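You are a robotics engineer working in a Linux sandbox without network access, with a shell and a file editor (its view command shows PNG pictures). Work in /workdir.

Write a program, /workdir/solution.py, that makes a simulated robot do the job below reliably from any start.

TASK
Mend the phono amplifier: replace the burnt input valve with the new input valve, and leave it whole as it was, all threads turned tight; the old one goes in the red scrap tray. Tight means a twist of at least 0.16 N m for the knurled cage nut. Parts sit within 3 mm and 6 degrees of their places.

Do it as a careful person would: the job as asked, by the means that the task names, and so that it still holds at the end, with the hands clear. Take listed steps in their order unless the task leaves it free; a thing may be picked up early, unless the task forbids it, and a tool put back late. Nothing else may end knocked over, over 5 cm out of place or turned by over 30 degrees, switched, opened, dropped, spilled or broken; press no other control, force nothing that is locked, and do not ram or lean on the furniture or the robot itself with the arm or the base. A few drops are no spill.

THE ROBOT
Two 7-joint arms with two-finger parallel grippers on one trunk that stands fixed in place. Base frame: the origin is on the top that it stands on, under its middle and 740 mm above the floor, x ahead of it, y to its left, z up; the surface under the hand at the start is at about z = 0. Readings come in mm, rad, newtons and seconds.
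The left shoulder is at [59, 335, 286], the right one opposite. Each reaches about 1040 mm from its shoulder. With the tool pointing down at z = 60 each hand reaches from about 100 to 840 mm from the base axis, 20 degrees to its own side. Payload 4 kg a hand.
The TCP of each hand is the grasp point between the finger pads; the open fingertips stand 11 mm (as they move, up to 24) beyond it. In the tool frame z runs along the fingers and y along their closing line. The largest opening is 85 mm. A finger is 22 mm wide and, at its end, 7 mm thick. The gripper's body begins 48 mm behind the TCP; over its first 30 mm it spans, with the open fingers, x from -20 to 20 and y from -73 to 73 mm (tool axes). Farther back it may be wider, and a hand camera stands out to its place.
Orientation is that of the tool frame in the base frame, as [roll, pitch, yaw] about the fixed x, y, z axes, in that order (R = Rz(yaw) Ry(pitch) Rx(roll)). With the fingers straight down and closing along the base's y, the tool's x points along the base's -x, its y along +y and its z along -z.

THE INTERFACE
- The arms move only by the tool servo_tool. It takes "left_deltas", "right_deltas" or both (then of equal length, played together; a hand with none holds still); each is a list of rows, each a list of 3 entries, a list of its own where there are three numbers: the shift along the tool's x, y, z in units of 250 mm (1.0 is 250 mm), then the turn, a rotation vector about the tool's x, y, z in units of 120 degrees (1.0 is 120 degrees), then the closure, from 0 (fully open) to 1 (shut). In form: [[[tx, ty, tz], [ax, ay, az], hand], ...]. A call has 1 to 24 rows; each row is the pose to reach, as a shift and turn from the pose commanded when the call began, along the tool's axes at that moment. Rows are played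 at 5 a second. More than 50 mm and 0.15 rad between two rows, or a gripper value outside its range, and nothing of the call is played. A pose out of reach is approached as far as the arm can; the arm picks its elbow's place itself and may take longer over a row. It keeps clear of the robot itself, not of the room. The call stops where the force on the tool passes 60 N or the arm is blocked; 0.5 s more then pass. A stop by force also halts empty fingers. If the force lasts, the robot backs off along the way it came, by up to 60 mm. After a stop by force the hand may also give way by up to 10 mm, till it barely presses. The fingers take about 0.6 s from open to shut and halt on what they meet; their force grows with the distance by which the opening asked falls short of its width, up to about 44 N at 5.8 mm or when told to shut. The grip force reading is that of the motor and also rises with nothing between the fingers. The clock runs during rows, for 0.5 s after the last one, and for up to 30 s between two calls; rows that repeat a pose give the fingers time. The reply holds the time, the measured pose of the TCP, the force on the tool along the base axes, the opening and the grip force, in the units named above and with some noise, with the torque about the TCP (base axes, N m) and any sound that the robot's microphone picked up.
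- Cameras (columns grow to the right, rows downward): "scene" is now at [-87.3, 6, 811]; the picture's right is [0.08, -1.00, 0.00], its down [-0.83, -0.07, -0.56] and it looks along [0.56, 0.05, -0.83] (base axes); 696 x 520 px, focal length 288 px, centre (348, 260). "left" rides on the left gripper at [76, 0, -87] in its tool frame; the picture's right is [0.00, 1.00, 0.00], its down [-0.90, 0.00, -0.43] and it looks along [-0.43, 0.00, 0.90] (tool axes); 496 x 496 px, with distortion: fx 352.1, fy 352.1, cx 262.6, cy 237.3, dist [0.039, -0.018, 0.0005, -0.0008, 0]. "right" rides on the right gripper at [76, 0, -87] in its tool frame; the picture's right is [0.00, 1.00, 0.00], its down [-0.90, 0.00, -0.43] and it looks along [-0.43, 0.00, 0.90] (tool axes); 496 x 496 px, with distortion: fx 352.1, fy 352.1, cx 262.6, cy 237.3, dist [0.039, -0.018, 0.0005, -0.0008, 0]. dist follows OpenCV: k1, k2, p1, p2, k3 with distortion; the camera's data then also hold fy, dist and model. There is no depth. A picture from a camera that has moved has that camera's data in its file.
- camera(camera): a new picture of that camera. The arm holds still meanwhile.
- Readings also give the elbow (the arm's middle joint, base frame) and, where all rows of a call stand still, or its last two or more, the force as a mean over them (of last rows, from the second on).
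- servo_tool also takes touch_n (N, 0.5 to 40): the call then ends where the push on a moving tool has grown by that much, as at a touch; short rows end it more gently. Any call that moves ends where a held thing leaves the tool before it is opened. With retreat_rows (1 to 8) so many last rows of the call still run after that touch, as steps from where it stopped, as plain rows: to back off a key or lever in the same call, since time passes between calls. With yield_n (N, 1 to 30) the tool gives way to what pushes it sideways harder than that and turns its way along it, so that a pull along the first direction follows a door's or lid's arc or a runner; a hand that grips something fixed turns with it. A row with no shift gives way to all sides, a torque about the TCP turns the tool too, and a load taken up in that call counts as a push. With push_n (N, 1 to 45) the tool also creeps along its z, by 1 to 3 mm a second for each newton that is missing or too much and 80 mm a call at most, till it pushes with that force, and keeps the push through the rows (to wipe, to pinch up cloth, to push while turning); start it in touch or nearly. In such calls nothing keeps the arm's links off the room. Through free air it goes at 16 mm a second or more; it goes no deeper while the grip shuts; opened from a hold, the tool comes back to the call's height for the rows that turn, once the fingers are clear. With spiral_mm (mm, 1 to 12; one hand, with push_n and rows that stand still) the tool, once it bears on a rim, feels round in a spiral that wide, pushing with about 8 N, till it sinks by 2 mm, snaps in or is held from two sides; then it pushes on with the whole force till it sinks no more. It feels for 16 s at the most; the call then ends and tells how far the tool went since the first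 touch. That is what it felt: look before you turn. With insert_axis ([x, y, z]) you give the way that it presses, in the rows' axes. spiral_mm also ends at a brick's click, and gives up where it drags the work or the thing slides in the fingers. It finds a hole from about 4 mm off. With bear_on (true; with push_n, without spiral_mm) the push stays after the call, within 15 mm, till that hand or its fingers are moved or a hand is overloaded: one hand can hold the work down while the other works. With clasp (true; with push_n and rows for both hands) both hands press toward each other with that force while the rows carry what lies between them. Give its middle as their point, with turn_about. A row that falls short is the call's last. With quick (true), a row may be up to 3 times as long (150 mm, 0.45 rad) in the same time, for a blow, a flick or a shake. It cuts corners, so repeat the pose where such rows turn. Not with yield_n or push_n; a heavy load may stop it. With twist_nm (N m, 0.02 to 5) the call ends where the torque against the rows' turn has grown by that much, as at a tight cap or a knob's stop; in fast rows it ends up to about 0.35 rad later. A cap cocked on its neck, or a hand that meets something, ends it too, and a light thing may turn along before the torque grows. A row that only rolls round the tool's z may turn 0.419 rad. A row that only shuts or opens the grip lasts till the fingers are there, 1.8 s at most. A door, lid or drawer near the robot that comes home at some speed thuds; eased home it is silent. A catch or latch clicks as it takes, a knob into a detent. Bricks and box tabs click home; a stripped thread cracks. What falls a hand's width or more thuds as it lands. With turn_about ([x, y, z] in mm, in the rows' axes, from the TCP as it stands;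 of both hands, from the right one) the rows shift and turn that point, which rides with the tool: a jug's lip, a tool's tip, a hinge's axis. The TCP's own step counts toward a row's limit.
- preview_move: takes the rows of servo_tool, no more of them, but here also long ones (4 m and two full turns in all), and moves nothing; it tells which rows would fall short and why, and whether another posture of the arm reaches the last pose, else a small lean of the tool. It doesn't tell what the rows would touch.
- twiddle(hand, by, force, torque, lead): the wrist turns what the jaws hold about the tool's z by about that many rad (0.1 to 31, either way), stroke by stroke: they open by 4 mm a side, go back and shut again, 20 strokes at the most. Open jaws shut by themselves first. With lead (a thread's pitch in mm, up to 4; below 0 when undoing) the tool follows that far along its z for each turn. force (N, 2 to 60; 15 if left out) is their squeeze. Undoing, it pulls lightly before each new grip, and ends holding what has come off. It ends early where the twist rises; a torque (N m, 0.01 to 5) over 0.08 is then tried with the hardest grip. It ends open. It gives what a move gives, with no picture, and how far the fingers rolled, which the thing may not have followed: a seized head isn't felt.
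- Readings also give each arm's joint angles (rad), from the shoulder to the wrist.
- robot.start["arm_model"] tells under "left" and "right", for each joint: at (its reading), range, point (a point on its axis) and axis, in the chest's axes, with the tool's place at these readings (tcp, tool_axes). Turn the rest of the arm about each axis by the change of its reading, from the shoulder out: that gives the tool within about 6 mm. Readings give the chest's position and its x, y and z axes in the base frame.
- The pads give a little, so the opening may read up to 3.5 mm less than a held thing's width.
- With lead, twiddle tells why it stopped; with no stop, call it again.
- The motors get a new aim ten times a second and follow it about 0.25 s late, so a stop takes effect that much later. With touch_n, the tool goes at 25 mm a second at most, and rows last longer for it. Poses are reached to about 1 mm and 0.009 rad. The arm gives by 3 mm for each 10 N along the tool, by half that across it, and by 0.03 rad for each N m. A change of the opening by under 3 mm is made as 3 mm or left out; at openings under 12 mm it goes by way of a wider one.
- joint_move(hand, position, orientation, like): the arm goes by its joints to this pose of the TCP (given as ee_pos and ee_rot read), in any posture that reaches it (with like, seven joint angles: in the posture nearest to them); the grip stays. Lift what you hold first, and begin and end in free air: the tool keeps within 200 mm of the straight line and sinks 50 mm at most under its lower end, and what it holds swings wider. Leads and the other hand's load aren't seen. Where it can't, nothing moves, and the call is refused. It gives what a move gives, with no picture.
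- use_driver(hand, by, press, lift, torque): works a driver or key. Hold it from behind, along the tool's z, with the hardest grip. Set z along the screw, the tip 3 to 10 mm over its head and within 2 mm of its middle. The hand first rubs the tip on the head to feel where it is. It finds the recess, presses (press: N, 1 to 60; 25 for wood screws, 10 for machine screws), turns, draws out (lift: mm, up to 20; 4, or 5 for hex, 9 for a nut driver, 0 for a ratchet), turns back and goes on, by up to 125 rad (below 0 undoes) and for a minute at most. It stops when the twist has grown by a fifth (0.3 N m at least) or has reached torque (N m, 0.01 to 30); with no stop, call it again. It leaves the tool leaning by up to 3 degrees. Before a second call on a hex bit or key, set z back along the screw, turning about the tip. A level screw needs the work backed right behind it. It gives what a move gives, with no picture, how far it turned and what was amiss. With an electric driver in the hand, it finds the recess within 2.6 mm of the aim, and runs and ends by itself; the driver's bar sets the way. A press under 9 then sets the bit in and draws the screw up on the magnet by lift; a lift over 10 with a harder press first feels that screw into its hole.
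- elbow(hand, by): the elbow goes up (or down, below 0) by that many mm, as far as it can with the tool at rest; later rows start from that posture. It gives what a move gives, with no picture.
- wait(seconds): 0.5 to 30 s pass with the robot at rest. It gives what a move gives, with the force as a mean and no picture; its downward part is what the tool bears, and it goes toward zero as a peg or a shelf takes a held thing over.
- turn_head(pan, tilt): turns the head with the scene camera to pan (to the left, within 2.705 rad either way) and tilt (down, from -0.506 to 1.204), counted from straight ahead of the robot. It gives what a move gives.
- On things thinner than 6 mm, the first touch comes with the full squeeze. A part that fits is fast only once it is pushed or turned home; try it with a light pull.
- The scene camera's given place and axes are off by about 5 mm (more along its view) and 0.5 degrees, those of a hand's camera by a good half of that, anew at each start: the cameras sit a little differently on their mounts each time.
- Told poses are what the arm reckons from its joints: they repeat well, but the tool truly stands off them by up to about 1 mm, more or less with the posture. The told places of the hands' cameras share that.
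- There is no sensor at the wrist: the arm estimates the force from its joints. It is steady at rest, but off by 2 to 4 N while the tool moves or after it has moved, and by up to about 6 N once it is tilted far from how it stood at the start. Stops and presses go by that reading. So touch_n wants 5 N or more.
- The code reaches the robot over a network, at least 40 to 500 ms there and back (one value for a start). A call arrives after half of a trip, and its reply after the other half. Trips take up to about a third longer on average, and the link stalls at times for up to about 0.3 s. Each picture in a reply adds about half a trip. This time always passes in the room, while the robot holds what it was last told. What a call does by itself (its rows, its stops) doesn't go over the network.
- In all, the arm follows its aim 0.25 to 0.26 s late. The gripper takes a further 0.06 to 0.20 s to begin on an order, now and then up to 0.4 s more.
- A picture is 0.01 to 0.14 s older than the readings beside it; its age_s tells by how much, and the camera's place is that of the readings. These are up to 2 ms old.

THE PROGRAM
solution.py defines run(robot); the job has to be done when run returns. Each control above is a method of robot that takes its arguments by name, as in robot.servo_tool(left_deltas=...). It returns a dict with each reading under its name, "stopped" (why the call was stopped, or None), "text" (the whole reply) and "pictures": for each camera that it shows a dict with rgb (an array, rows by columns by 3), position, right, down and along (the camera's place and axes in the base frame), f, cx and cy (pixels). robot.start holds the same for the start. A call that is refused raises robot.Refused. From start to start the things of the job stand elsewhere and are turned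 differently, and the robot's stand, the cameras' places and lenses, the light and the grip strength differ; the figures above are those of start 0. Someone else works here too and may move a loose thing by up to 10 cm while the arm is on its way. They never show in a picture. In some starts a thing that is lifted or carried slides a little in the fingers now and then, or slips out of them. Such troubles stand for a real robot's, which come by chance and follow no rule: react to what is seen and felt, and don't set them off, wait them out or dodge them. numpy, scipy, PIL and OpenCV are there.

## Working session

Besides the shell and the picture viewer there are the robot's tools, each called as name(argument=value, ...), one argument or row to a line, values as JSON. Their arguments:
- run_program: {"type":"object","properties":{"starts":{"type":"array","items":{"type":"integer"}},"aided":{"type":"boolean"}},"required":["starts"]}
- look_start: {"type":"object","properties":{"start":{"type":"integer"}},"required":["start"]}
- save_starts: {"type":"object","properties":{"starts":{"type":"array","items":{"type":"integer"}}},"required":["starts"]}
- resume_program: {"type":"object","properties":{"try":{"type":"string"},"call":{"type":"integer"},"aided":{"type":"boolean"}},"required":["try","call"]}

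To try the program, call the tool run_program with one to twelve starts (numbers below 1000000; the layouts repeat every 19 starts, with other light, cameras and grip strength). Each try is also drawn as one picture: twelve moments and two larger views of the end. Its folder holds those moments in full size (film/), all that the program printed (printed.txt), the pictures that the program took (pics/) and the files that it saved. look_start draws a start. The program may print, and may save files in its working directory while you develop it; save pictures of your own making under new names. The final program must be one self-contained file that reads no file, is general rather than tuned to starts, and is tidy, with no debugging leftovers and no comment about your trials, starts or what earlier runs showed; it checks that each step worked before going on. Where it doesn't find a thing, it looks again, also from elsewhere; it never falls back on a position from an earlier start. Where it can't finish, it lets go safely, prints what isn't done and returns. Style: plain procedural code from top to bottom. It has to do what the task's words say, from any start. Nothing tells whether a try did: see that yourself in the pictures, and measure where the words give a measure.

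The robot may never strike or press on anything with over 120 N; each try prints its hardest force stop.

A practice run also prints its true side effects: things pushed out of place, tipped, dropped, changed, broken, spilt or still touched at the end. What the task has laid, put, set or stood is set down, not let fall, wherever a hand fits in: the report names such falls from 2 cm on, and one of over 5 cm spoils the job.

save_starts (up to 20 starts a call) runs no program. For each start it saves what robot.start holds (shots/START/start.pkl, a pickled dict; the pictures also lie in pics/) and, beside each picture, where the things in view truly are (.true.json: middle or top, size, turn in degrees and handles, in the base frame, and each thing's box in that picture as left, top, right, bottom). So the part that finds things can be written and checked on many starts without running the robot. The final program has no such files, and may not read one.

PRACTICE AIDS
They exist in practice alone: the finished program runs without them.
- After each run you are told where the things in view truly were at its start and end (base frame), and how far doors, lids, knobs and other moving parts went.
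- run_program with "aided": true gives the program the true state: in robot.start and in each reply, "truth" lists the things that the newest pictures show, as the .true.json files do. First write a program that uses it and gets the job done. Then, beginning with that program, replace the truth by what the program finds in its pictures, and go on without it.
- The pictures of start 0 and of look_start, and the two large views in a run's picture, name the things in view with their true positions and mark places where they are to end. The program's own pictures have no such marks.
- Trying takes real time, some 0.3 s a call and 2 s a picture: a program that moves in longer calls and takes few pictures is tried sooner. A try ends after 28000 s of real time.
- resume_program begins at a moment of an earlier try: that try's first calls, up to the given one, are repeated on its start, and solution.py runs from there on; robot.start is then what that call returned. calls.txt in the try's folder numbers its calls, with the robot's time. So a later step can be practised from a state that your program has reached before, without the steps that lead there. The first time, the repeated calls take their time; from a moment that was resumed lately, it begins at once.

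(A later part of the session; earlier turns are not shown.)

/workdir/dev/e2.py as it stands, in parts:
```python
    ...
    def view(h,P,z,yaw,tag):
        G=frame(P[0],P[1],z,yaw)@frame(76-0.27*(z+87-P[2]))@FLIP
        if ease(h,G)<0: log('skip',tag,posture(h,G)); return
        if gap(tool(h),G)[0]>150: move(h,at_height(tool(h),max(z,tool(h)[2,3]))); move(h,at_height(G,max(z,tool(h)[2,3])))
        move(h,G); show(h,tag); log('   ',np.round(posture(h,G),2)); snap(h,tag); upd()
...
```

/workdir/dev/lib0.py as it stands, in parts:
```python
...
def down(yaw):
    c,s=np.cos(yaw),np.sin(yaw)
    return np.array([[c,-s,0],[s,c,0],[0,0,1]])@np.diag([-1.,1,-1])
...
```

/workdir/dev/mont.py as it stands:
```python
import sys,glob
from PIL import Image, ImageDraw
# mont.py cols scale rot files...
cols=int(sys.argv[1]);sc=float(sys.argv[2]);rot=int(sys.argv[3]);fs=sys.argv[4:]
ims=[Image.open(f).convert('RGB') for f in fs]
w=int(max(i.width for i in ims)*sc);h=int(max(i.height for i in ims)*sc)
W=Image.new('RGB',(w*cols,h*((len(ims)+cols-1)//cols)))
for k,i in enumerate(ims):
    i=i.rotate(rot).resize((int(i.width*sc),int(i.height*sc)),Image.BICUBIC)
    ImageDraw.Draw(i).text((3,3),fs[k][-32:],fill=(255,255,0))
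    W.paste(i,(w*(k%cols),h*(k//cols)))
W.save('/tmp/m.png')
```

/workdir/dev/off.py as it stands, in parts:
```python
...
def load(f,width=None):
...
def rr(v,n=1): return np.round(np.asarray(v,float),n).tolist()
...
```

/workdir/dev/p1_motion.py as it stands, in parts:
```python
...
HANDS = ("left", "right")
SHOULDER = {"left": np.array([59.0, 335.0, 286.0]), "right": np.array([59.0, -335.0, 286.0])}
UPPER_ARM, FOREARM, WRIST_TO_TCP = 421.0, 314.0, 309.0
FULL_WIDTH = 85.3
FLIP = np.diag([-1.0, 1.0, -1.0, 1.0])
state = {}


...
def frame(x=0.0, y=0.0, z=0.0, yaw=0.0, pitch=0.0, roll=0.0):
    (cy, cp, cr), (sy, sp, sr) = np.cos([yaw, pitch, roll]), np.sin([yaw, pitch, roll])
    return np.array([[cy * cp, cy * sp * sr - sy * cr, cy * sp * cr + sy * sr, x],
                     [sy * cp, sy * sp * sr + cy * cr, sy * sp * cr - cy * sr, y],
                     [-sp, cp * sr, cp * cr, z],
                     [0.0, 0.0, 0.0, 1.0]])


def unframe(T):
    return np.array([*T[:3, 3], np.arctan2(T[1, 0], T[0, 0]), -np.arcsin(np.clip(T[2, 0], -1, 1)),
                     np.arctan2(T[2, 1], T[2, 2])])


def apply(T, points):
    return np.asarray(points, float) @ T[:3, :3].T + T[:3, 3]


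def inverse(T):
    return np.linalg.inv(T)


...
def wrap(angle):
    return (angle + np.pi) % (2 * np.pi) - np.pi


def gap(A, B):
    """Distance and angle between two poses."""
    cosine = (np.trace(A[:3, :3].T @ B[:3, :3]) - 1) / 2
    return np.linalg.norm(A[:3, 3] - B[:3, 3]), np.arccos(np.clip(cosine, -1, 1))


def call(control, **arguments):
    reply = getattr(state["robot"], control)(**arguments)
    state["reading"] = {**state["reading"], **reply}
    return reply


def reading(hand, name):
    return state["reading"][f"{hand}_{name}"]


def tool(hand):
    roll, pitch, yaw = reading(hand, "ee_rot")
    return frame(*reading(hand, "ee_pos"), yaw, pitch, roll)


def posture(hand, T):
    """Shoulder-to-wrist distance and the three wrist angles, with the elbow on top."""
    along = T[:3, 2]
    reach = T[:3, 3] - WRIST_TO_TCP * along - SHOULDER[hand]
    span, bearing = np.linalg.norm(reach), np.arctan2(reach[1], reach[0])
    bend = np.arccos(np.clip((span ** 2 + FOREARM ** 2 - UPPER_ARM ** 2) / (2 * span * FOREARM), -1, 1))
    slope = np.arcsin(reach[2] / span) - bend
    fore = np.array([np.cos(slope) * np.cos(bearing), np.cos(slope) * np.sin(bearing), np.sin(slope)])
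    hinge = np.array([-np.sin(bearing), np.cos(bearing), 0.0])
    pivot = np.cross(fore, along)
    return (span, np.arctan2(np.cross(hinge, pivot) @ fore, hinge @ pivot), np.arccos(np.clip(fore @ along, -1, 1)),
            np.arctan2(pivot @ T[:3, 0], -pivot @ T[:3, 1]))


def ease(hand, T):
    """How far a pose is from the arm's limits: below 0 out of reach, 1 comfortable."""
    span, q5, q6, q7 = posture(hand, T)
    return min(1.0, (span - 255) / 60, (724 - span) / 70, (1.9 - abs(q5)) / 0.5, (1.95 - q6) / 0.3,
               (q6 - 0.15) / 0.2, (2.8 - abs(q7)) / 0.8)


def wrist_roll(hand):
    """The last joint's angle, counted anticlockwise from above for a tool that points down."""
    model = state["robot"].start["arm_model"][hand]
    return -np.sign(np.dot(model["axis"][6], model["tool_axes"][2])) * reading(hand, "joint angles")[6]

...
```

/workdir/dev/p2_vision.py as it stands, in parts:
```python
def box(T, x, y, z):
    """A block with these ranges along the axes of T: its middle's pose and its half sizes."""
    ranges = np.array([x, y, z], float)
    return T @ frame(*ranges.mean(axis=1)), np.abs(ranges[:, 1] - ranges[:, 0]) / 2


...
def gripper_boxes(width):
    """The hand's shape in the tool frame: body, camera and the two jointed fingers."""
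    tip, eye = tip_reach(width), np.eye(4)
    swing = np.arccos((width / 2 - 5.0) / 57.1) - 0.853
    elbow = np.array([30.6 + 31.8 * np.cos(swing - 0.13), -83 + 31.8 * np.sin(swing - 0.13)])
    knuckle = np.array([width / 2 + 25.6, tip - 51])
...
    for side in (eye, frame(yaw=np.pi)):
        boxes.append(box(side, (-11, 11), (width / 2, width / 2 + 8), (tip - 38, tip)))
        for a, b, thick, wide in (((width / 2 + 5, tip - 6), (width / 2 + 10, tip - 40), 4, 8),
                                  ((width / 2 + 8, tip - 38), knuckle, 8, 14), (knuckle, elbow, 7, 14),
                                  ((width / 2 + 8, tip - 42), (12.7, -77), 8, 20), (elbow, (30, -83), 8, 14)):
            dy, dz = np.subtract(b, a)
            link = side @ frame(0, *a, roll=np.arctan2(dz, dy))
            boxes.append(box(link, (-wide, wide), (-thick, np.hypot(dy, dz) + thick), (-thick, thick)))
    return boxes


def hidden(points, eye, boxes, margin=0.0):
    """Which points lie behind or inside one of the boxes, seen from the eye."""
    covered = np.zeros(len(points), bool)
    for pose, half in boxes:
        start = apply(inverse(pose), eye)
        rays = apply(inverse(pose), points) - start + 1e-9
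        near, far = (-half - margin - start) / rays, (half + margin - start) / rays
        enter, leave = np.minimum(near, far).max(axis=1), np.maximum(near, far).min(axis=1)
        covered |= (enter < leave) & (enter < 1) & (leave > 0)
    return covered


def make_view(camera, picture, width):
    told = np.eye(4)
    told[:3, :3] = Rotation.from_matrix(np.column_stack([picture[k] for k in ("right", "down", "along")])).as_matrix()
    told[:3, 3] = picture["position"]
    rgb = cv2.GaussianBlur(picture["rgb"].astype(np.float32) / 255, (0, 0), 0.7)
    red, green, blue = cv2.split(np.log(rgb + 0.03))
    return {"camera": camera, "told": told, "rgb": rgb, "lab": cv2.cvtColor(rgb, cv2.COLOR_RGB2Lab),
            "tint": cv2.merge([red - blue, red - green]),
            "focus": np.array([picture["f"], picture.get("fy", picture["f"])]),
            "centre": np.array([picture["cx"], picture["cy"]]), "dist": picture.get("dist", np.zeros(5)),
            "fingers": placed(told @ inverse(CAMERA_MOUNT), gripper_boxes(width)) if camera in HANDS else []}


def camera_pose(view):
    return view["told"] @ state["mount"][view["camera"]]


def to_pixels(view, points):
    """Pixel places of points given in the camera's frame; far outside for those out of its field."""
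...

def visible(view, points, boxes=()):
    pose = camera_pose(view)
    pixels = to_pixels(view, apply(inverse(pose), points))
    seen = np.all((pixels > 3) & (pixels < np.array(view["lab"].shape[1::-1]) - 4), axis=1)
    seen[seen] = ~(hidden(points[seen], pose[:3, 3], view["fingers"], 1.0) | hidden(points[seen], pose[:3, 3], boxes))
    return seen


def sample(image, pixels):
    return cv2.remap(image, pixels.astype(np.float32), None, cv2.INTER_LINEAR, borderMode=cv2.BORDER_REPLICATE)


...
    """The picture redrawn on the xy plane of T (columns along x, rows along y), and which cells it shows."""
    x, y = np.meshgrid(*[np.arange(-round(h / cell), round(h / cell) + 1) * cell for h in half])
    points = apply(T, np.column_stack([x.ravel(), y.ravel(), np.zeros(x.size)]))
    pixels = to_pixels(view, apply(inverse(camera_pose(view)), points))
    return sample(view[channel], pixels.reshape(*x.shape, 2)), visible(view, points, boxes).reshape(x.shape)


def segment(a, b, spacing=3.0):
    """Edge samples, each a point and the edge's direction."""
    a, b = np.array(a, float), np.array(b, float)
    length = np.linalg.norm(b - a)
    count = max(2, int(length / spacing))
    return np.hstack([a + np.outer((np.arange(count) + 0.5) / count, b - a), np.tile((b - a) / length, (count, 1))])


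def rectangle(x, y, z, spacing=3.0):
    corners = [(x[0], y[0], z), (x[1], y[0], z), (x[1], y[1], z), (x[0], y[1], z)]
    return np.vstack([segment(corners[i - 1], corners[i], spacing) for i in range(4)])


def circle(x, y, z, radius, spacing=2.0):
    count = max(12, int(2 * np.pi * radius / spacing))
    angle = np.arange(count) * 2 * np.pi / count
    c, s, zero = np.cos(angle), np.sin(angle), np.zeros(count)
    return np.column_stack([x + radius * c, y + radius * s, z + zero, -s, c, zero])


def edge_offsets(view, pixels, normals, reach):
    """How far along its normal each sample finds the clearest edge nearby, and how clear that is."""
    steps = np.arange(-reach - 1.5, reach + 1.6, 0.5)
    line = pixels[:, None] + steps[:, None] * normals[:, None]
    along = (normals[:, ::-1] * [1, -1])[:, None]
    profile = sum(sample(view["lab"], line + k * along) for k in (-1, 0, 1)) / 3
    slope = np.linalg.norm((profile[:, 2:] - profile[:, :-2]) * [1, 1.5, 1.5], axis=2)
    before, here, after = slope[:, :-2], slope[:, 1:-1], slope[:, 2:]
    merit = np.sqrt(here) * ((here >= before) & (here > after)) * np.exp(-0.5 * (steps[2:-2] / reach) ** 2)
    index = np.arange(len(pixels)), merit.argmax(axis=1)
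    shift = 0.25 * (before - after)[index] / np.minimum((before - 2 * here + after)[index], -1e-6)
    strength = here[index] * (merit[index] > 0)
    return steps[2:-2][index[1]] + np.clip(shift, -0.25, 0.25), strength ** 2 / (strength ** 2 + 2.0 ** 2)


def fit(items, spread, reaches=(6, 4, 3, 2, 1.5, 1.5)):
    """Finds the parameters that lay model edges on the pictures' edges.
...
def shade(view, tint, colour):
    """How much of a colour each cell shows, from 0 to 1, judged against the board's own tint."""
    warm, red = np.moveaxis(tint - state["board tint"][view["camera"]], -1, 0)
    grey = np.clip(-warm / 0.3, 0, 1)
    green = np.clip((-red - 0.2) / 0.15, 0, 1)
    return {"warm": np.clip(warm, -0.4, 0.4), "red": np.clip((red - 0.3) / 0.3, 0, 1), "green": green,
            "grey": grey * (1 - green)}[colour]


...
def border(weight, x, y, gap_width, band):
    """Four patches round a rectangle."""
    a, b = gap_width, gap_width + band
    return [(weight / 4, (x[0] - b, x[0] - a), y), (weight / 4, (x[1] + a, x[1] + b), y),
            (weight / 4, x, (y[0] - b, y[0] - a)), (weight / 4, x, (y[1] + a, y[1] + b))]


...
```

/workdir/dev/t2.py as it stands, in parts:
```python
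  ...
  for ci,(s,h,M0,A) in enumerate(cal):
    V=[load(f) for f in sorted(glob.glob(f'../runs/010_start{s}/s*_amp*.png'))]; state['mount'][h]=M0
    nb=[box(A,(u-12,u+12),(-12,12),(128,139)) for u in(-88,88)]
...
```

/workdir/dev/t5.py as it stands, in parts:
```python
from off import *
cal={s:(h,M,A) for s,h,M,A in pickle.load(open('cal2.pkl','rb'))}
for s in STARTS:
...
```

View /tmp/m.png

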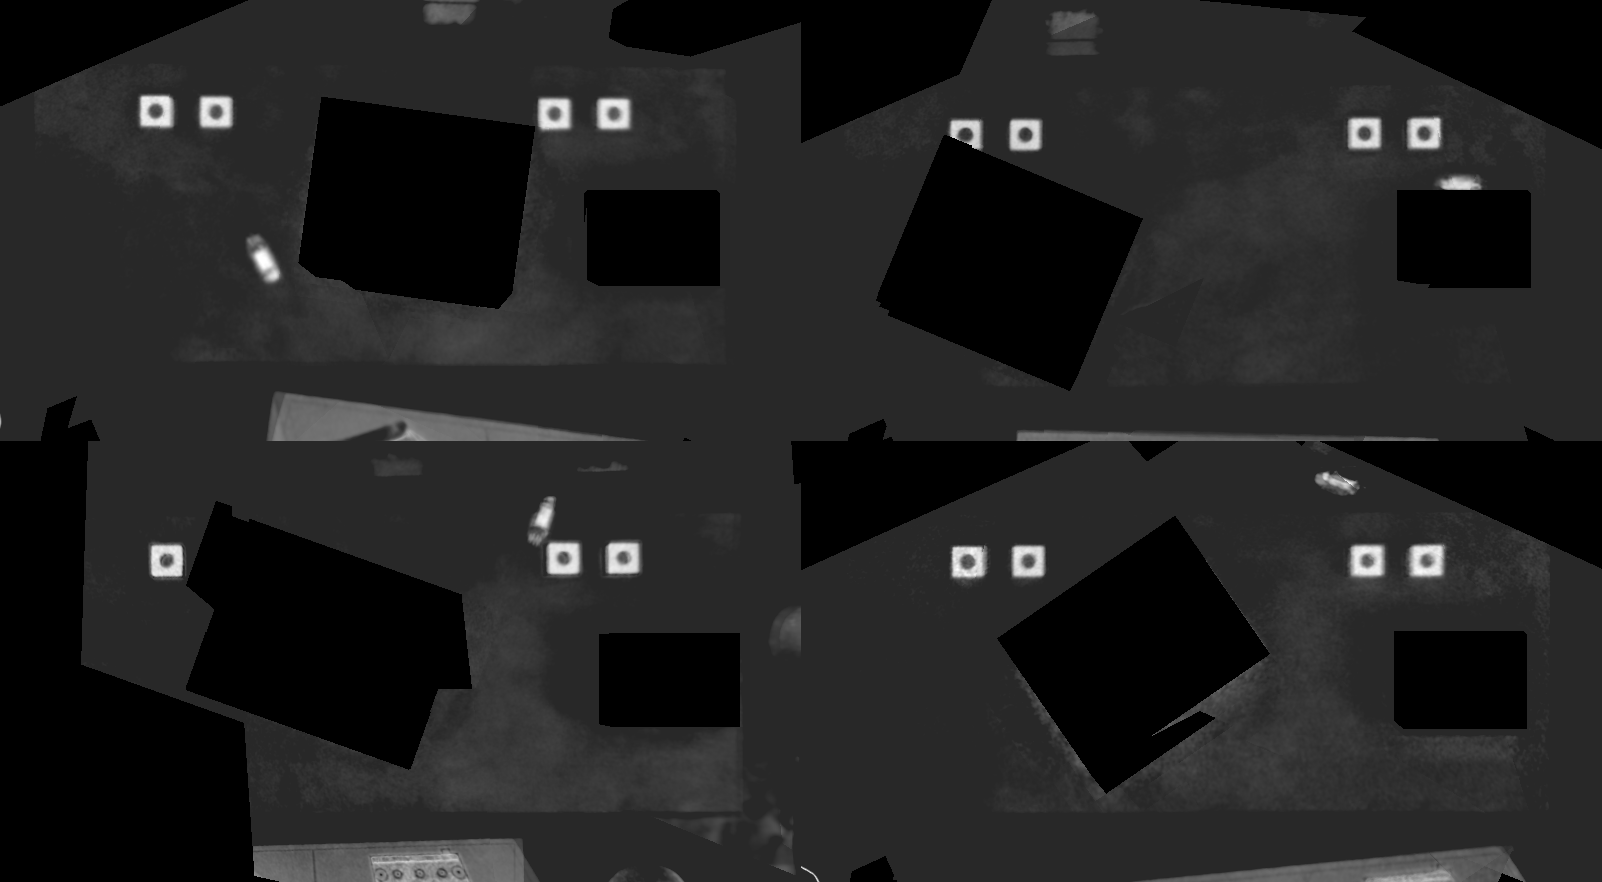

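```bash
cd /workdir/dev; python - <<'E'
s=open('p2_vision.py').read()
s=s.replace('''def edge_offsets(''','''def rounded(edges, eye, fillet):
    """The part of a top face's rounded border that stands out against what lies behind it."""
    outward, up = np.cross(edges[:, 3:], [0, 0, 1]), np.array([0, 0, 1])
    sight = np.column_stack([((eye - edges[:, :3]) * outward).sum(axis=1), eye[2] - edges[:, 2]])
    sight /= np.linalg.norm(sight, axis=1, keepdims=True)
    points = edges[:, :3] + fillet * ((sight[:, 1:] - 1) * outward - (sight[:, :1] + 1) * up)
    return np.hstack([points, edges[:, 3:]])[sight[:, 0] < -0.02]


def flanks(x, y, z, radius, eye, spacing=2.0):
    """The two outline edges of an upright cylinder."""
    toward, distance = np.arctan2(eye[1] - y, eye[0] - x), np.hypot(eye[0] - x, eye[1] - y)
    if distance < 1.3 * radius:
        return np.zeros((0, 6))
    angles = toward + np.array([-1, 1]) * np.arccos(radius / distance)
    return np.vstack([segment((x + radius * np.cos(a), y + radius * np.sin(a), z[0]),
                              (x + radius * np.cos(a), y + radius * np.sin(a), z[1]), spacing) for a in angles])


def edge_offsets(''')
s=s.replace('''    grey = np.clip(-warm / 0.3, 0, 1)
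    green = np.clip((-red - 0.2) / 0.15, 0, 1)''','''    grey = np.clip(-warm / 0.24, 0, 1)
    green = np.clip((-red - 0.12) / 0.1, 0, 1)''')
open('p2_vision.py','w').write(s)
E
cat > t6.py <<'E'
from off import *
from scipy.optimize import least_squares
np.set_printoptions(suppress=True,linewidth=200)
cal=pickle.load(open('cal2.pkl','rb')); I=np.eye(4)
VV={s:[load(f) for f in sorted(glob.glob(f'../runs/010_start{s}/s*_amp*.png'))] for s,*_ in cal}
def top(A,u=0): return [box(A,(-101,101),(-28,28),(124,129)),box(A,(-80,80),(-28,28),(58,128))]+[box(A,(u-5,u+5),(-5,5),(50,128)) for u in(-88,88)]+[box(A,(u-12,u+12),(-12,12),(128,139)) for u in(-88,88)]
def tfb(A): return [box(A@frame(u,76,0,a),(-23,23),(-10,10),(49,92)) for u in(-70,70) for a in np.arange(4)*np.pi/4]
def ch(d,eye): return rounded(rectangle((-1,1),(0,1),0,.03)*[d[0],d[2]-d[1],1,1,1,1]+[0,d[1],d[3],0,0,0],eye,d[4])
def tf(d,eye): return np.vstack([rounded(circle(0,0,0,1,.1)*[d[7],d[7],1,1,1,1]+[g*d[5],d[6],d[8],0,0,0],eye,d[9]) for g in(-1,1)]+[flanks(g*d[5],d[6],(58,88),d[7],eye) for g in(-1,1)])
D=np.array([105,-47,103,53,2,70,76,22,94,3.])
for rnd in range(4):
    J=[];O=[];W=[]
    for s,h,M,A in cal:
        state['mount'][h]=M
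        for v in VV[s]:
            eye=apply(inverse(A),camera_pose(v)[:3,3]); X=inverse(camera_pose(v))@A
            for f,B in((ch,top(A)+tfb(A)),(tf,top(A))):
                E=f(D,eye); ok=visible(v,apply(A,E[:,:3]),B)
                Es=[f(D+e*1e-5,eye) for e in np.eye(10)]
                if not ok.any() or any(len(e)!=len(E) for e in Es): continue
                E=E[ok]; p=to_pixels(v,apply(X,E[:,:3])); t=to_pixels(v,apply(X,E[:,:3]+.1*E[:,3:]))-p; n=t[:,::-1]*[1,-1]/np.linalg.norm(t,axis=1,keepdims=True)
                o,w=edge_offsets(v,p,n,3 if rnd<2 else 2); O.append(o);W.append(w)
                J.append(np.column_stack([((to_pixels(v,apply(X,e[ok,:3]))-p)*n).sum(1)*1e5 for e in Es]))
    J=np.vstack(J);O=np.concatenate(O);W=np.concatenate(W)
    r=least_squares(lambda x:(O-J@x)*W,np.zeros(10),loss='cauchy',f_scale=.4); D=D+r.x; print(rr(D,2),len(O),np.median(abs(r.fun)))
errs=[]
for s,h,M,A in cal:
    state['mount'][h]=M; o=[]
    for v in VV[s]:
        eye=apply(inverse(A),camera_pose(v)[:3,3])
        E=ch(D,eye);E=E[visible(v,apply(A,E[:,:3]),top(A)+tfb(A))]; F=tf(D,eye);F=F[visible(v,apply(A,F[:,:3]),top(A))]
        p,q=fit([(v,np.vstack([E,F]),lambda p:inverse(camera_pose(v))@A@frame(p[0],p[1],0,p[2]))],[2,2,.02],(3,2,1.5))
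        o.append((rr([p[0],p[1],p[2]*88],2),round(q,2))); errs.append([p[0],p[1],p[2]*88])
    print(s,*o)
print(np.mean(errs,0),np.std(errs,0))
E
python t6.py
```

```text
[104.37, -46.35, 102.47, 49.9, -2.82, 69.77, 75.79, 21.53, 92.81, 2.26] 9149 0.22226109073786998
[104.37, -46.35, 102.47, 49.65, -3.12, 69.77, 75.79, 21.52, 92.59, 1.94] 9158 0.2335083697391288
[104.37, -46.33, 102.45, 49.42, -3.47, 69.77, 75.79, 21.52, 92.61, 1.96] 9153 0.2304642446149169
[104.37, -46.33, 102.44, 49.36, -3.57, 69.77, 75.79, 21.52, 92.62, 1.99] 9152 0.2328096500916279
1 ([-0.34, 0.04, -0.03], 0.91) ([-0.17, 0.1, -0.03], 0.91) ([-0.38, -0.08, -0.11], 0.94) ([-0.06, 0.11, -0.06], 0.9)
2 ([0.08, 0.04, -0.09], 0.92) ([0.11, -0.05, 0.01], 0.94) ([0.26, -0.17, -0.0], 0.96) ([0.17, 0.01, -0.06], 0.94)
3 ([0.13, 0.08, -0.03], 0.91) ([0.03, -0.26, -0.07], 0.91) ([0.15, 0.06, 0.08], 0.95) ([0.26, -0.22, -0.06], 0.94) ([0.03, -0.02, -0.03], 0.94)
4 ([0.21, 0.11, -0.0], 0.93) ([0.43, 0.01, 0.14], 0.88) ([0.28, 0.06, 0.05], 0.95) ([0.42, 0.42, 0.07], 0.93) ([-0.43, -0.13, -0.12], 0.94)
5 ([0.3, -0.06, 0.08], 0.86) ([0.48, -0.13, 0.2], 0.9) ([0.17, 0.16, -0.11], 0.92) ([-0.37, -0.07, -0.16], 0.88)
6 ([-0.1, -0.01, -0.18], 0.89) ([0.15, -0.02, 0.04], 0.93) ([0.05, -0.16, -0.12], 0.92) ([0.04, 0.0, -0.08], 0.92)
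8 ([0.16, 0.31, -0.04], 0.87) ([0.02, 0.25, 0.05], 0.86) ([0.18, 0.3, 0.02], 0.89) ([0.39, 0.07, 0.1], 0.9) ([0.25, 0.31, 0.1], 0.89)
9 ([-0.19, -0.15, 0.04], 0.88) ([-0.05, -0.06, 0.03], 0.93) ([-0.31, -0.24, -0.1], 0.95) ([-0.21, 0.07, -0.04], 0.91)
10 ([0.39, -0.01, 0.03], 0.87) ([0.46, -0.28, 0.12], 0.93) ([0.09, -0.41, 0.09], 0.93) ([0.55, -0.58, 0.21], 0.93)
13 ([0.12, -0.17, -0.05], 0.91) ([0.44, -0.24, 0.11], 0.93) ([0.27, -0.06, 0.02], 0.94) ([-0.09, -0.23, -0.1], 0.93)
15 ([-0.3, -0.06, -0.07], 0.92) ([-0.03, 0.07, 0.07], 0.94) ([-0.14, -0.19, -0.11], 0.94) ([-0.15, 0.03, -0.07], 0.92) ([-0.31, 0.11, -0.22], 0.89)
16 ([0.03, 0.12, 0.02], 0.92) ([0.1, 0.06, -0.03], 0.95) ([-0.13, 0.05, -0.08], 0.93) ([0.07, 0.06, -0.05], 0.89)
[ 0.0678179  -0.02053372 -0.01306208] [0.24548619 0.18056139 0.09133643]
```

```bash
cd /workdir/dev; cat > t7.py <<'E'
import sys
src=open('t6.py').read()
g=float(sys.argv[1])
src=src.replace("def top(A","""for s in VV:
    for v in VV[s]:
        lin=cv2.GaussianBlur((v['raw'].astype(np.float32)/255)**g,(0,0),.7); v['lab']=lin*100
def top(A""",1).replace("    print(s,*o)\n","")
src=src.replace("from off import *","import off\nfrom off import *\n")
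exec(src)
E
python t7.py 1.0 | tail -2; python t7.py 2.2 | tail -2
```

```text
[104.45, -46.42, 102.54, 49.86, -2.7, 69.74, 75.76, 21.54, 92.63, 1.85] 9155 0.2537780632972477
[ 0.0686361  -0.01237263 -0.01554786] [0.24095865 0.18674146 0.09403712]
[104.54, -46.46, 102.59, 50.16, -2.33, 69.81, 75.81, 21.73, 93.14, 2.81] 9161 0.20091694505157306
[ 0.06604531  0.00152443 -0.00603927] [0.22854705 0.18662211 0.08300003]
```

```bash
cd /workdir/dev; cat > t8.py <<'E'
from off import *
np.set_printoptions(suppress=True,linewidth=200)
I=np.eye(4); S=lambda x,y: np.diag([x,y,1,1.])
V=[load(f) for f in sorted(glob.glob('../runs/003_start0/pics/0[0-3]*_right.png'))[1:]]
A=frame(467.6,-70,0,np.radians(63))
def cage_e(): return np.vstack([rectangle((-100,100),(-27,27),128)]+[circle(u,0,128,7.9) for u in(-50,0,50)]+[circle(u,0,140.4,r) for u in(-88,88) for r in(11.9,2.6)])
def amp_e(eye): return np.vstack([rounded(rectangle((-104.5,104.5),(-46.4,102.6),51.7),eye,0)]+[rounded(circle(u,75.8,92.6,21.55),eye,2) for u in(-69.8,69.8)]+[flanks(u,75.8,(58,88),21.55,eye) for u in(-69.8,69.8)])
def top(A): return [box(A,(-101,101),(-28,28),(124,127)),box(A,(-80,80),(-28,28),(58,127))]
for it in range(2):
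    M0=state['mount']['right']; items=[]
    for v in V:
        E=np.vstack([cage_e(),amp_e(apply(inverse(A),camera_pose(v)[:3,3]))]); E=E[visible(v,apply(A,E[:,:3]),top(A))]
        items.append((v,E,lambda p,v=v,A=A,M0=M0:inverse(v['told']@M0@frame(*p[:6]))@A@frame(p[6],p[7],0,p[8])))
    p,q=fit(items,[3,3,4,.006,.006,.006,5,5,.05],(14,10,6,4,3,2,1.5) if it==0 else (2,1.5)); state['mount']['right']=M0@frame(*p[:6]); A=A@frame(p[6],p[7],0,p[8])
    print(q,rr(unframe(state['mount']['right']),3),rr(unframe(A),3))
def P6(n,w=60): return load(glob.glob(f'../runs/00[67]_start0/pics/{n:03d}_right.png')[0],w)
def ampfit(v,B):
    E=amp_e(apply(inverse(A),camera_pose(v)[:3,3])); E=E[visible(v,apply(A,E[:,:3]),B)]
    p,q=fit([(v,E,lambda p:inverse(camera_pose(v))@A@frame(p[0],p[1],0,p[2]))],[2,2,.02]); return A@frame(p[0],p[1],0,p[2]),rr(p,3),round(q,2)
for n in(113,115,117,133,135,137,152,154,156,185,187,189): print(n,ampfit(P6(n),top(A) if n<130 else [box(A,(-98,98),(-15,15),(53,137))])[1:])
A=ampfit(P6(185),[box(A,(-98,98),(-15,15),(53,137))])[0]
pickle.dump((state['mount']['right'],A),open('cal0.pkl','wb'))
def dims(ns,F,D,sp,names):
    D=np.array(D,float)
    for rnd in range(2):
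        items=[]
        for v in [P6(n) for n in ns]:
            for E,f in F:
                E=E[visible(v,apply(A@f(D),E[:,:3]))].copy(); E[:,3:]*=.1
                items.append((v,E,lambda p,v=v,f=f:inverse(camera_pose(v))@A@f(D+p)))
        p,q=fit(items,sp,(5,3,2,1.5) if rnd==0 else (2,1.5)); D=D+p
    print('%.2f'%q,dict(zip(names.split(),rr(D,2))))
C=circle(0,0,0,1,.2)
dims((133,135,137),[(np.vstack([segment((a,b,0),(c,b,0),.03) for a,c in((-1,-.35),(.35,1)) for b in(-1,1)]+[segment((a,-1,0),(a,1,0),.2) for a in(-1,1)]),lambda d:frame(d[0],d[1],d[2])@S(d[3],d[4]))]+[(C,lambda d,u=u:frame(d[0]+u,d[1],d[2])@S(d[5],d[5])) for u in(-50,0,50)],[0,0,125,98,11,6.5],[1]*6,'x y z hx hy hole')
dims((152,154,156),[(C,lambda d:frame(*d[:3])@S(d[3],d[3])),(C,lambda d:frame(*d[:3])@S(d[4],d[4]))],[-50,0,117,15,7.5],[1]*5,'x y z R r')
H=np.vstack([segment((np.cos(a),np.sin(a),0),(np.cos(a+np.pi/3),np.sin(a+np.pi/3),0),.25) for a in np.arange(6)*np.pi/3])
dims((152,154,156,185,187,189),[(H,lambda d,g=g:frame(g*d[0]+d[3],d[4],d[1])@S(d[2],d[2])) for g in(-1,1)],[88,122,6,0,0],[1]*5,'u z R x y')
dims((200,202,210,218),[(C,lambda d:frame(*d[:3])@S(d[3],d[3])),(C,lambda d:frame(*d[:3])@S(d[4],d[4]))],[-50,0,61,10.5,6],[1]*5,'x y z R r')
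E
python t8.py; python mont.py 5 0.8 180 ../runs/007_start0/pics/*.png
```

```text
0.847087084571114 [-2.011, -1.38, -1.929, 0.004, -0.004, -0.0] [467.059, -69.821, 0.0, 1.096, -0.0, 0.0]
0.8492161201866089 [-1.838, -1.386, -1.922, 0.005, -0.005, -0.0] [467.063, -69.814, 0.0, 1.094, -0.0, 0.0]
113 ([-0.296, -0.265, -0.001], 0.83)
115 ([-0.115, -0.296, -0.0], 0.85)
117 ([0.25, -0.223, 0.0], 0.85)
133 ([-0.295, -0.826, -0.001], 0.8)
135 ([-0.097, -0.543, 0.001], 0.81)
137 ([-0.015, -0.339, 0.0], 0.86)
152 ([-0.633, -0.482, -0.001], 0.85)
154 ([-0.218, -0.269, 0.0], 0.83)
156 ([-0.053, -0.359, 0.0], 0.85)
185 ([-0.224, -0.356, -0.001], 0.86)
187 ([-0.137, -0.303, 0.0], 0.83)
189 ([0.014, -0.307, 0.0], 0.85)
0.96 {'x': -0.23, 'y': -0.31, 'z': 125.66, 'hx': 97.78, 'hy': 10.96, 'hole': 6.29}
0.99 {'x': -49.92, 'y': 0.03, 'z': 116.78, 'R': 14.26, 'r': 6.79}
0.63 {'u': 87.75, 'z': 121.92, 'R': 5.75, 'x': -0.12, 'y': 0.03}
0.67 {'x': -49.8, 'y': 0.04, 'z': 61.74, 'R': 11.84, 'r': 6.61}
```

View /tmp/m.png

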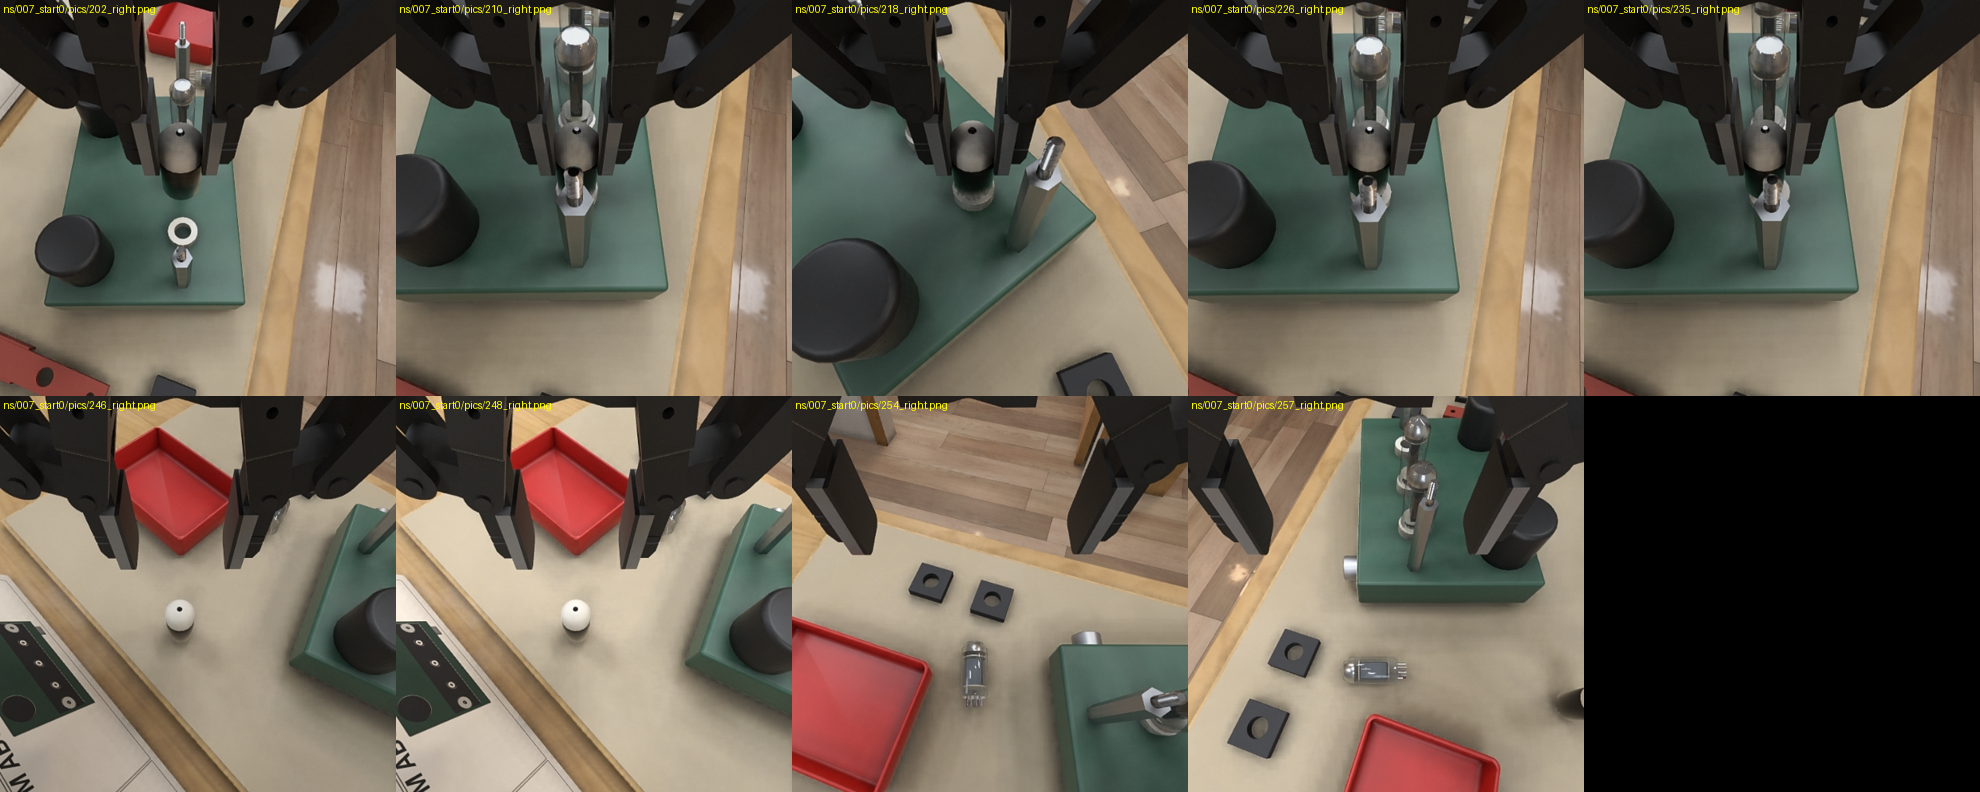

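```bash
cd /workdir/dev; python - <<'E'
s=open('p1_motion.py').read()
head=s[:s.index('def call(control')]
head=head.replace('''FLIP = np.diag([-1.0, 1.0, -1.0, 1.0])
''','''FLIP = np.diag([-1.0, 1.0, -1.0, 1.0])
EYE = np.eye(4)
''')
body='''def call(control, **arguments):
    reply = getattr(state["robot"], control)(**arguments)
    note_readings(reply)
    return reply


def note_readings(reply):
    state["reading"].update(reply)
    for hand in HANDS:
        if f"{hand}_ee_pos" in reply:
            roll, pitch, yaw = reply[f"{hand}_ee_rot"]
            state["tool"][hand] = frame(*reply[f"{hand}_ee_pos"], yaw, pitch, roll)


def reading(hand, name):
    return state["reading"][f"{hand}_{name}"]


def tool(hand):
    return state["tool"][hand]


def wrist_reach(hand, T):
    return T[:3, 3] - WRIST_TO_TCP * T[:3, 2] - SHOULDER[hand]


def bearing_of(hand, T):
    reach = wrist_reach(hand, T)
    return np.arctan2(reach[1], reach[0])


def posture(hand, T):
    """Shoulder-to-wrist distance and the three wrist angles, with the elbow on top."""
    along, reach, bearing = T[:3, 2], wrist_reach(hand, T), bearing_of(hand, T)
    span = np.linalg.norm(reach)
    bend = np.arccos(np.clip((span ** 2 + FOREARM ** 2 - UPPER_ARM ** 2) / (2 * span * FOREARM), -1, 1))
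    slope = np.arcsin(reach[2] / span) - bend
    fore = np.array([np.cos(slope) * np.cos(bearing), np.cos(slope) * np.sin(bearing), np.sin(slope)])
    hinge = np.array([-np.sin(bearing), np.cos(bearing), 0.0])
    pivot = np.cross(fore, along)
    return (span, np.arctan2(np.cross(hinge, pivot) @ fore, hinge @ pivot), np.arccos(np.clip(fore @ along, -1, 1)),
            np.arctan2(pivot @ T[:3, 0], -pivot @ T[:3, 1]))


def ease(hand, T):
    """How far a pose is from the arm's limits and from its own trunk: below 0 out of reach, 1 comfortable."""
    span, q5, q6, q7 = posture(hand, T)
    shoulder, reach = SHOULDER[hand][:2], wrist_reach(hand, T)[:2]
    off_trunk = np.linalg.norm(shoulder + reach * np.clip(-shoulder @ reach / (reach @ reach), 0, 1))
    return min(1.0, (span - 265) / 60, (724 - span) / 70, (1.9 - abs(q5)) / 0.5, (1.95 - q6) / 0.3,
               (q6 - 0.15) / 0.2, (2.6 - abs(q7)) / 0.8, (off_trunk - 130) / 60)


def ceiling(hand, T):
    """The greatest height that the tool reaches straight over this pose."""
    reach = wrist_reach(hand, T)
    return T[2, 3] - reach[2] + np.sqrt(max(720.0 ** 2 - reach[0] ** 2 - reach[1] ** 2, 0.0))


def wrist_roll(hand):
    """The last joint's angle, counted anticlockwise from above for a tool that points down."""
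    model = state["robot"].start["arm_model"][hand]
    return -np.sign(np.dot(model["axis"][6], model["tool_axes"][2])) * reading(hand, "joint angles")[6]


def tip_reach(width):
    """How far the fingertips stand beyond the TCP at an opening."""
    return float(np.interp(width, [0, 20, 30, 40, 54, 60, 85], [24.3, 24.2, 23.5, 22.4, 20.2, 18.9, 11.0]))


def play(hand, steps, widths=None, **options):
    """Plays poses given in the tool's present frame, with the opening asked for each."""
    widths = widths or [state["asked"][hand]] * len(steps)
    rows = [[(D[:3, 3] / 250).tolist(), (Rotation.from_matrix(D[:3, :3]).as_rotvec() / np.radians(120)).tolist(),
             float(np.clip(1 - width / FULL_WIDTH, 0, 1))] for D, width in zip(steps, widths)]
    state["asked"][hand] = widths[-1]
    return call("servo_tool", **{f"{hand}_deltas": rows}, **options)


def set_jaws(hand, width):
    play(hand, [EYE], [width])
    return reading(hand, "width")


def between(a, b, stride):
    """Evenly spaced places from a to b (each x, y, z, yaw, pitch, roll), short enough for rows."""
    count = int(max(np.linalg.norm((b - a)[:3]) / stride, np.abs(b - a)[3:].sum() / 0.13)) + 1
    return [a + (b - a) * (i + 1) / count for i in range(count)]


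def ends_of(hand, goal):
    """The tool's place and the goal's, with the turn taken the way round that the wrist allows."""
    here = tool(hand)
    a, b = unframe(here @ FLIP), unframe(goal @ FLIP)
    expected = posture(hand, goal)[3] - wrist_roll(hand) + wrap(bearing_of(hand, goal) - bearing_of(hand, here))
    if gap(here, goal)[0] < 150 and gap(here, goal)[1] < 0.3:
        expected = 0.0
    b[3] = a[3] + expected + wrap(b[3] - a[3] - expected)
    return a, b


def follow(hand, places, **options):
    """Plays a list of places; the reply is that of the last call."""
    for first in range(0, len(places), 24):
        poses = [frame(*place) @ FLIP for place in places[first:first + 24]]
        reply = play(hand, [inverse(tool(hand)) @ pose for pose in poses], **options)
        distance, angle = gap(tool(hand), poses[-1])
        if reply["stopped"] or distance > 8 or angle > 0.02:
            break
    return reply


def move(hand, goal, stride=40.0, **options):
    return follow(hand, between(*ends_of(hand, goal), stride), **options)


def shift(hand, vector, stride=40.0, **options):
    return move(hand, frame(*vector) @ tool(hand), stride, **options)


'''
open('p1_motion.py','w').write(head+body)
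s=open('p2_vision.py').read()
s=s.replace("tip, eye = tip_reach(width), np.eye(4)","tip = tip_reach(width)")
s=s.replace('''    boxes = [box(eye, (-20, 20), (-40, 40), (-80, -48)), box(eye, (-38, 38), (-45, 45), (-300, -78))]
    for side in (eye, frame(yaw=np.pi)):
        boxes.append(box(side, (-11, 11), (width / 2, width / 2 + 8), (tip - 38, tip)))
        for a, b, thick, wide in (((width / 2 + 5, tip - 6), (width / 2 + 10, tip - 40), 4, 8),''','''    boxes = [box(EYE, (-20, 20), (-40, 40), (-80, -48)), box(EYE, (-38, 38), (-45, 45), (-160, -78))]
    for side in (EYE, frame(yaw=np.pi)):
        boxes.append(box(side, (-11, 11), (width / 2, width / 2 + 7), (tip - 38, tip)))
        for a, b, thick, wide in (((width / 2 + 4, tip - 8), (width / 2 + 10, tip - 40), 4, 8),''')
s=s.replace("\"\"\"The hand's shape in the tool frame: body, camera and the two jointed fingers.\"\"\"","\"\"\"The gripper's shape in the tool frame: its body and the two jointed fingers.\"\"\"")
s=s.replace('''def hidden(points''','''def skin(boxes):
    """Points along all the edges of some boxes."""
    points = []
    for pose, half in boxes:
        ticks = [np.linspace(-1, 1, int(h / max(4.0, half.min() / 2)) + 2) for h in half]
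        grid = np.array(np.meshgrid(*ticks)).reshape(3, -1).T
        points.append(apply(pose, grid[(np.abs(grid) == 1).sum(axis=1) >= 2] * half))
    return np.vstack(points)


def clearance(points, boxes):
    """The least distance from the points to the boxes; below 0 inside one."""
    poses, halves = np.array([b[0] for b in boxes]), np.array([b[1] for b in boxes])
    outside = np.abs((points - poses[:, None, :3, 3]) @ poses[:, :3, :3]) - halves[:, None]
    return float((np.linalg.norm(np.maximum(outside, 0), axis=2) + np.minimum(outside.max(axis=2), 0)).min())


def hidden(points''')
s=s.replace('''def visible(view, points, boxes=()):
    pose = camera_pose(view)
    pixels = to_pixels(view, apply(inverse(pose), points))
    seen = np.all((pixels > 3) & (pixels < np.array(view["lab"].shape[1::-1]) - 4), axis=1)
    seen[seen] = ~(hidden(points[seen], pose[:3, 3], view["fingers"], 1.0) | hidden(points[seen], pose[:3, 3], boxes))
    return seen
''','''def visible(view, points, boxes=(), lift=0.0):
    """Which points the picture shows; lift raises them toward the eye, off the faces that they lie on."""
    pose = camera_pose(view)
    eye, pixels = pose[:3, 3], to_pixels(view, apply(inverse(pose), points))
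    seen = np.all((pixels > 3) & (pixels < np.array(view["lab"].shape[1::-1]) - 4), axis=1)
    sight = eye - points[seen]
    lifted = points[seen] + lift * sight / np.linalg.norm(sight, axis=1, keepdims=True)
    seen[seen] = ~(hidden(points[seen], eye, view["fingers"], 0.5) | hidden(lifted, eye, boxes, 1.5))
    return seen
''')
s=s.replace('''    return {"camera": camera, "told": told, "rgb": rgb, "lab"''','''    return {"camera": camera, "told": told, "lab"''')
s=s.replace('''def flatten(view, T, half, cell, boxes=(), channel="tint"):
    """The picture redrawn on''','''def flatten(view, T, half, cell, boxes=()):
    """The picture's tint redrawn on''').replace('sample(view[channel], pixels','sample(view["tint"], pixels')
open('p2_vision.py','w').write(s)
E
cat > p3_models.py <<'E'
CAMERA_MOUNT = frame(76.4, 0.0, -87.0, np.pi / 2, 0.0, -0.4444)
BOARD_TOP, BOARD_HALF, TRAY_FLOOR = 11.0, (360.0, 160.0), 15.0
PITCH = 0.8

# A part's frame lies in the middle of its top face; the amplifier's lies under its middle valve, at z = 0.
SEATS = {"first nut": frame(-88, 0, 140.4), "second nut": frame(88, 0, 140.4), "cage": frame(0, 0, 128.0),
         "bar": frame(0, 0, 125.6), "shield": frame(-50, 0, 116.8), "burnt valve": frame(-50, 0, 107.0),
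         "new valve": frame(-50, 0, 107.0)}
HEIGHT = {"nut": 12.2, "cage": 69.0, "bar": 12.6, "shield": 64.0, "valve": 52.0}
WIDTH = {"nut": 23.2, "cage": 54.0, "bar": 26.0, "shield": 29.7, "valve": 20.5}
GRIP_HEIGHT = {"nut": 14.0, "cage": 7.0, "bar": 13.0, "shield": 3.0, "valve": 3.0}
ROUND = ("nut", "shield", "valve")

SHAPES = {
    "nut": [box(EYE, (-12, 12), (-12, 12), (-12, 0))],
    "cage": [box(EYE, (-100, 100), (-27, 27), (-3, 0)), box(EYE, (-80, 80), (-27, 27), (-69, 0))],
    "bar": [box(EYE, (-98, 98), (-11, 11), (-4, 0)), box(EYE, (-30, 30), (-13, 13), (-12.6, 0))],
    "shield": [box(EYE, (-15, 15), (-15, 15), (-64, 0))],
    "valve": [box(EYE, (-10, 10), (-10, 10), (-52, 0))],
    "block": [box(EYE, (-16, 16), (-16, 16), (11, 20))],
    "tray": [box(EYE, (-65, 65), (-45, 45), (11, 15))]
    + [box(EYE, (-65, 65), (41 * s, 45 * s), (11, 39)) for s in (-1, 1)]
    + [box(EYE, (61 * s, 65 * s), (-45, 45), (11, 39)) for s in (-1, 1)],
    "amp": [box(EYE, (-105, 105), (-47, 103), (11, 52)), box(EYE, (55, 88), (-60, -47), (20, 44)),
            box(EYE, (-11, 61), (-11, 11), (52, 118))]
    + [box(frame(70 * s, 76), (-22, 22), (-22, 22), (52, 93)) for s in (-1, 1)]
    + [box(frame(88 * s), (-6, 6), (-6, 6), (52, 122)) for s in (-1, 1)]
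    + [box(frame(88 * s), (-2.5, 2.5), (-2.5, 2.5), (122, 137)) for s in (-1, 1)],
}
# In the board's frame: the ground, sunk by a fingertip's leeway, and the room that is left to the things around it.
SURROUNDINGS = [box(EYE, (-360, 360), (-160, 160), (-40, 3)), box(EYE, (-900, 900), (-900, 900), (-40, -8)),
                box(frame(0, 170, roll=-0.3), (-900, 900), (0, 120), (0, 290)),
                box(EYE, (-900, 900), (255, 900), (0, 275))] + [
    box(frame(yaw=turn) @ frame(385, pitch=0.6), (0, 200), (-170, 170), (0, 160)) for turn in (0, np.pi)]
TRUNK = [box(EYE, (-60, 60), (-60, 60), (0, 900))] + [
    box(frame(*SHOULDER[hand]), (-90, 90), (-90, 90), (-286, 60)) for hand in HANDS]
CAMERA_AND_WRIST = [box(EYE, (38, 102), (-28, 28), (-130, -72)), box(EYE, (-58, 58), (-58, 58), (-370, -160))]

# Patterns to search for: layers of (height, colour, patches), each patch a weight with its x and y ranges.
PATTERNS = {
    "board": [(BOARD_TOP, "warm", border(1, (-360, 360), (-160, 160), 0, 14)
               + border(-1, (-346, 346), (-146, 146), 0, 14))],
    "tray": [(34, "red", [(1, (-65, 65), (-45, 45))] + border(-1, (-65, 65), (-45, 45), 3, 12))],
    "block": [(18, "grey", border(1, (-9, 9), (-9, 9), 0, 6) + border(-0.7, (-16, 16), (-16, 16), 2, 4)
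               + [(-0.3, (-4, 4), (-4, 4))])],
    "amp": [(52, "green", [(1, (-105, 105), (-47, 103))] + border(-1, (-105, 105), (-47, 103), 2, 15)),
            (92, "grey", [(0.25, (-86, -54), (60, 92)), (0.25, (54, 86), (60, 92)), (-0.5, (-35, 35), (60, 92))])],
}
LYING_VALVE = [(0.6, (-13, 11), (-6, 6)), (0.4, (-24, -13), (-6, 6)), (0.15, (20, 26), (-6, 6)),
               (-0.15, (14, 19), (-8, 8)), (-0.3, (-24, 20), (10, 16)), (-0.3, (-24, 20), (-16, -10)),
               (-0.2, (-34, -27), (-9, 9)), (-0.2, (29, 36), (-9, 9))]


def kind_of(name):
    return name.split()[-1]


def outline(kind, eye):
    """The edges by which a thing is measured, in its own frame, as an eye in that frame sees them."""
    if kind == "amp":
        edges = [rounded(rectangle((-104.5, 104.5), (-46.4, 102.6), 51.7), eye, 0.0)]
        edges += [rounded(circle(x, 75.8, 92.6, 21.55), eye, 2.0) for x in (-69.8, 69.8)]
    elif kind == "socket":
        edges = [circle(-50, 0, 61.5, radius, 1.0) for radius in (6.6, 11.8)]
    elif kind == "board":
        edges = [rectangle((-360, 360), (-160, 160), BOARD_TOP, 8.0)]
    elif kind == "tray":
        edges = [rounded(rectangle((-64.5, 64.5), (-44.5, 44.5), 38.5), eye, 0.0)]
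    elif kind == "cage":
        edges = [rectangle((-100, 100), (-27, 27), 0)] + [circle(x, 0, 0, 7.9) for x in (-50, 0, 50)]
    elif kind == "bar":
        edges = [segment((32 * s, y, 0), (98 * s, y, 0)) for s in (-1, 1) for y in (-11, 11)]
        edges += [segment((x, -11, 0), (x, 11, 0), 2.0) for x in (-97.9, 97.9)]
        edges += [circle(x, 0, 0, 6.3) for x in (-50, 0, 50)]
    elif kind == "nut":
        edges = [circle(0, 0, 0, 11.9, 1.5), circle(0, 0, 0, 2.6, 1.0)]
    elif kind == "shield":
        foot = circle(0, 0, -64, 14.8)
        edges = [circle(0, 0, 0, 14.3), circle(0, 0, 0, 6.8), flanks(0, 0, (-62, -4), 14.8, eye),
                 foot[foot[:, :2] @ eye[:2] > 14.8 ** 2]]
    else:
        foot = circle(0, 0, -45, 10.0)
        edges = [circle(0, 0, -11.5, 9.5), circle(0, 0, -37.5, 9.5), flanks(0, 0, (-44, -12), 10.0, eye),
                 foot[foot[:, :2] @ eye[:2] > 10.0 ** 2]]
    return np.vstack(edges)


E
python - <<'E'
import sys; sys.path.insert(0,'/workdir/dev')
from off import *
import time
for w in (20,36,54,85):
    P=skin(gripper_boxes(w)+CAMERA_AND_WRIST); print(w,len(P),np.abs(P[P[:,2]>-100]).max(0))
B=SHAPES['amp']+SHAPES['tray']+SURROUNDINGS+TRUNK+SHAPES['block']*4+SHAPES['cage']*3
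t=time.time()
for i in range(100): clearance(P,B)
print((time.time()-t)*10,'ms',len(B))
T=frame(400,0,100,2)@FLIP
t=time.time()
for i in range(1000): ease('left',T)
print((time.time()-t),'ms')
E
```

```text
20 728 [102.          69.33299518  93.82767438]
36 728 [102.          70.64847046  93.26584766]
54 728 [102.          71.17286223  92.35887367]
85 728 [102.          79.28800069  96.02532059]
1.9984650611877441 ms 33
0.06456589698791504 ms
```

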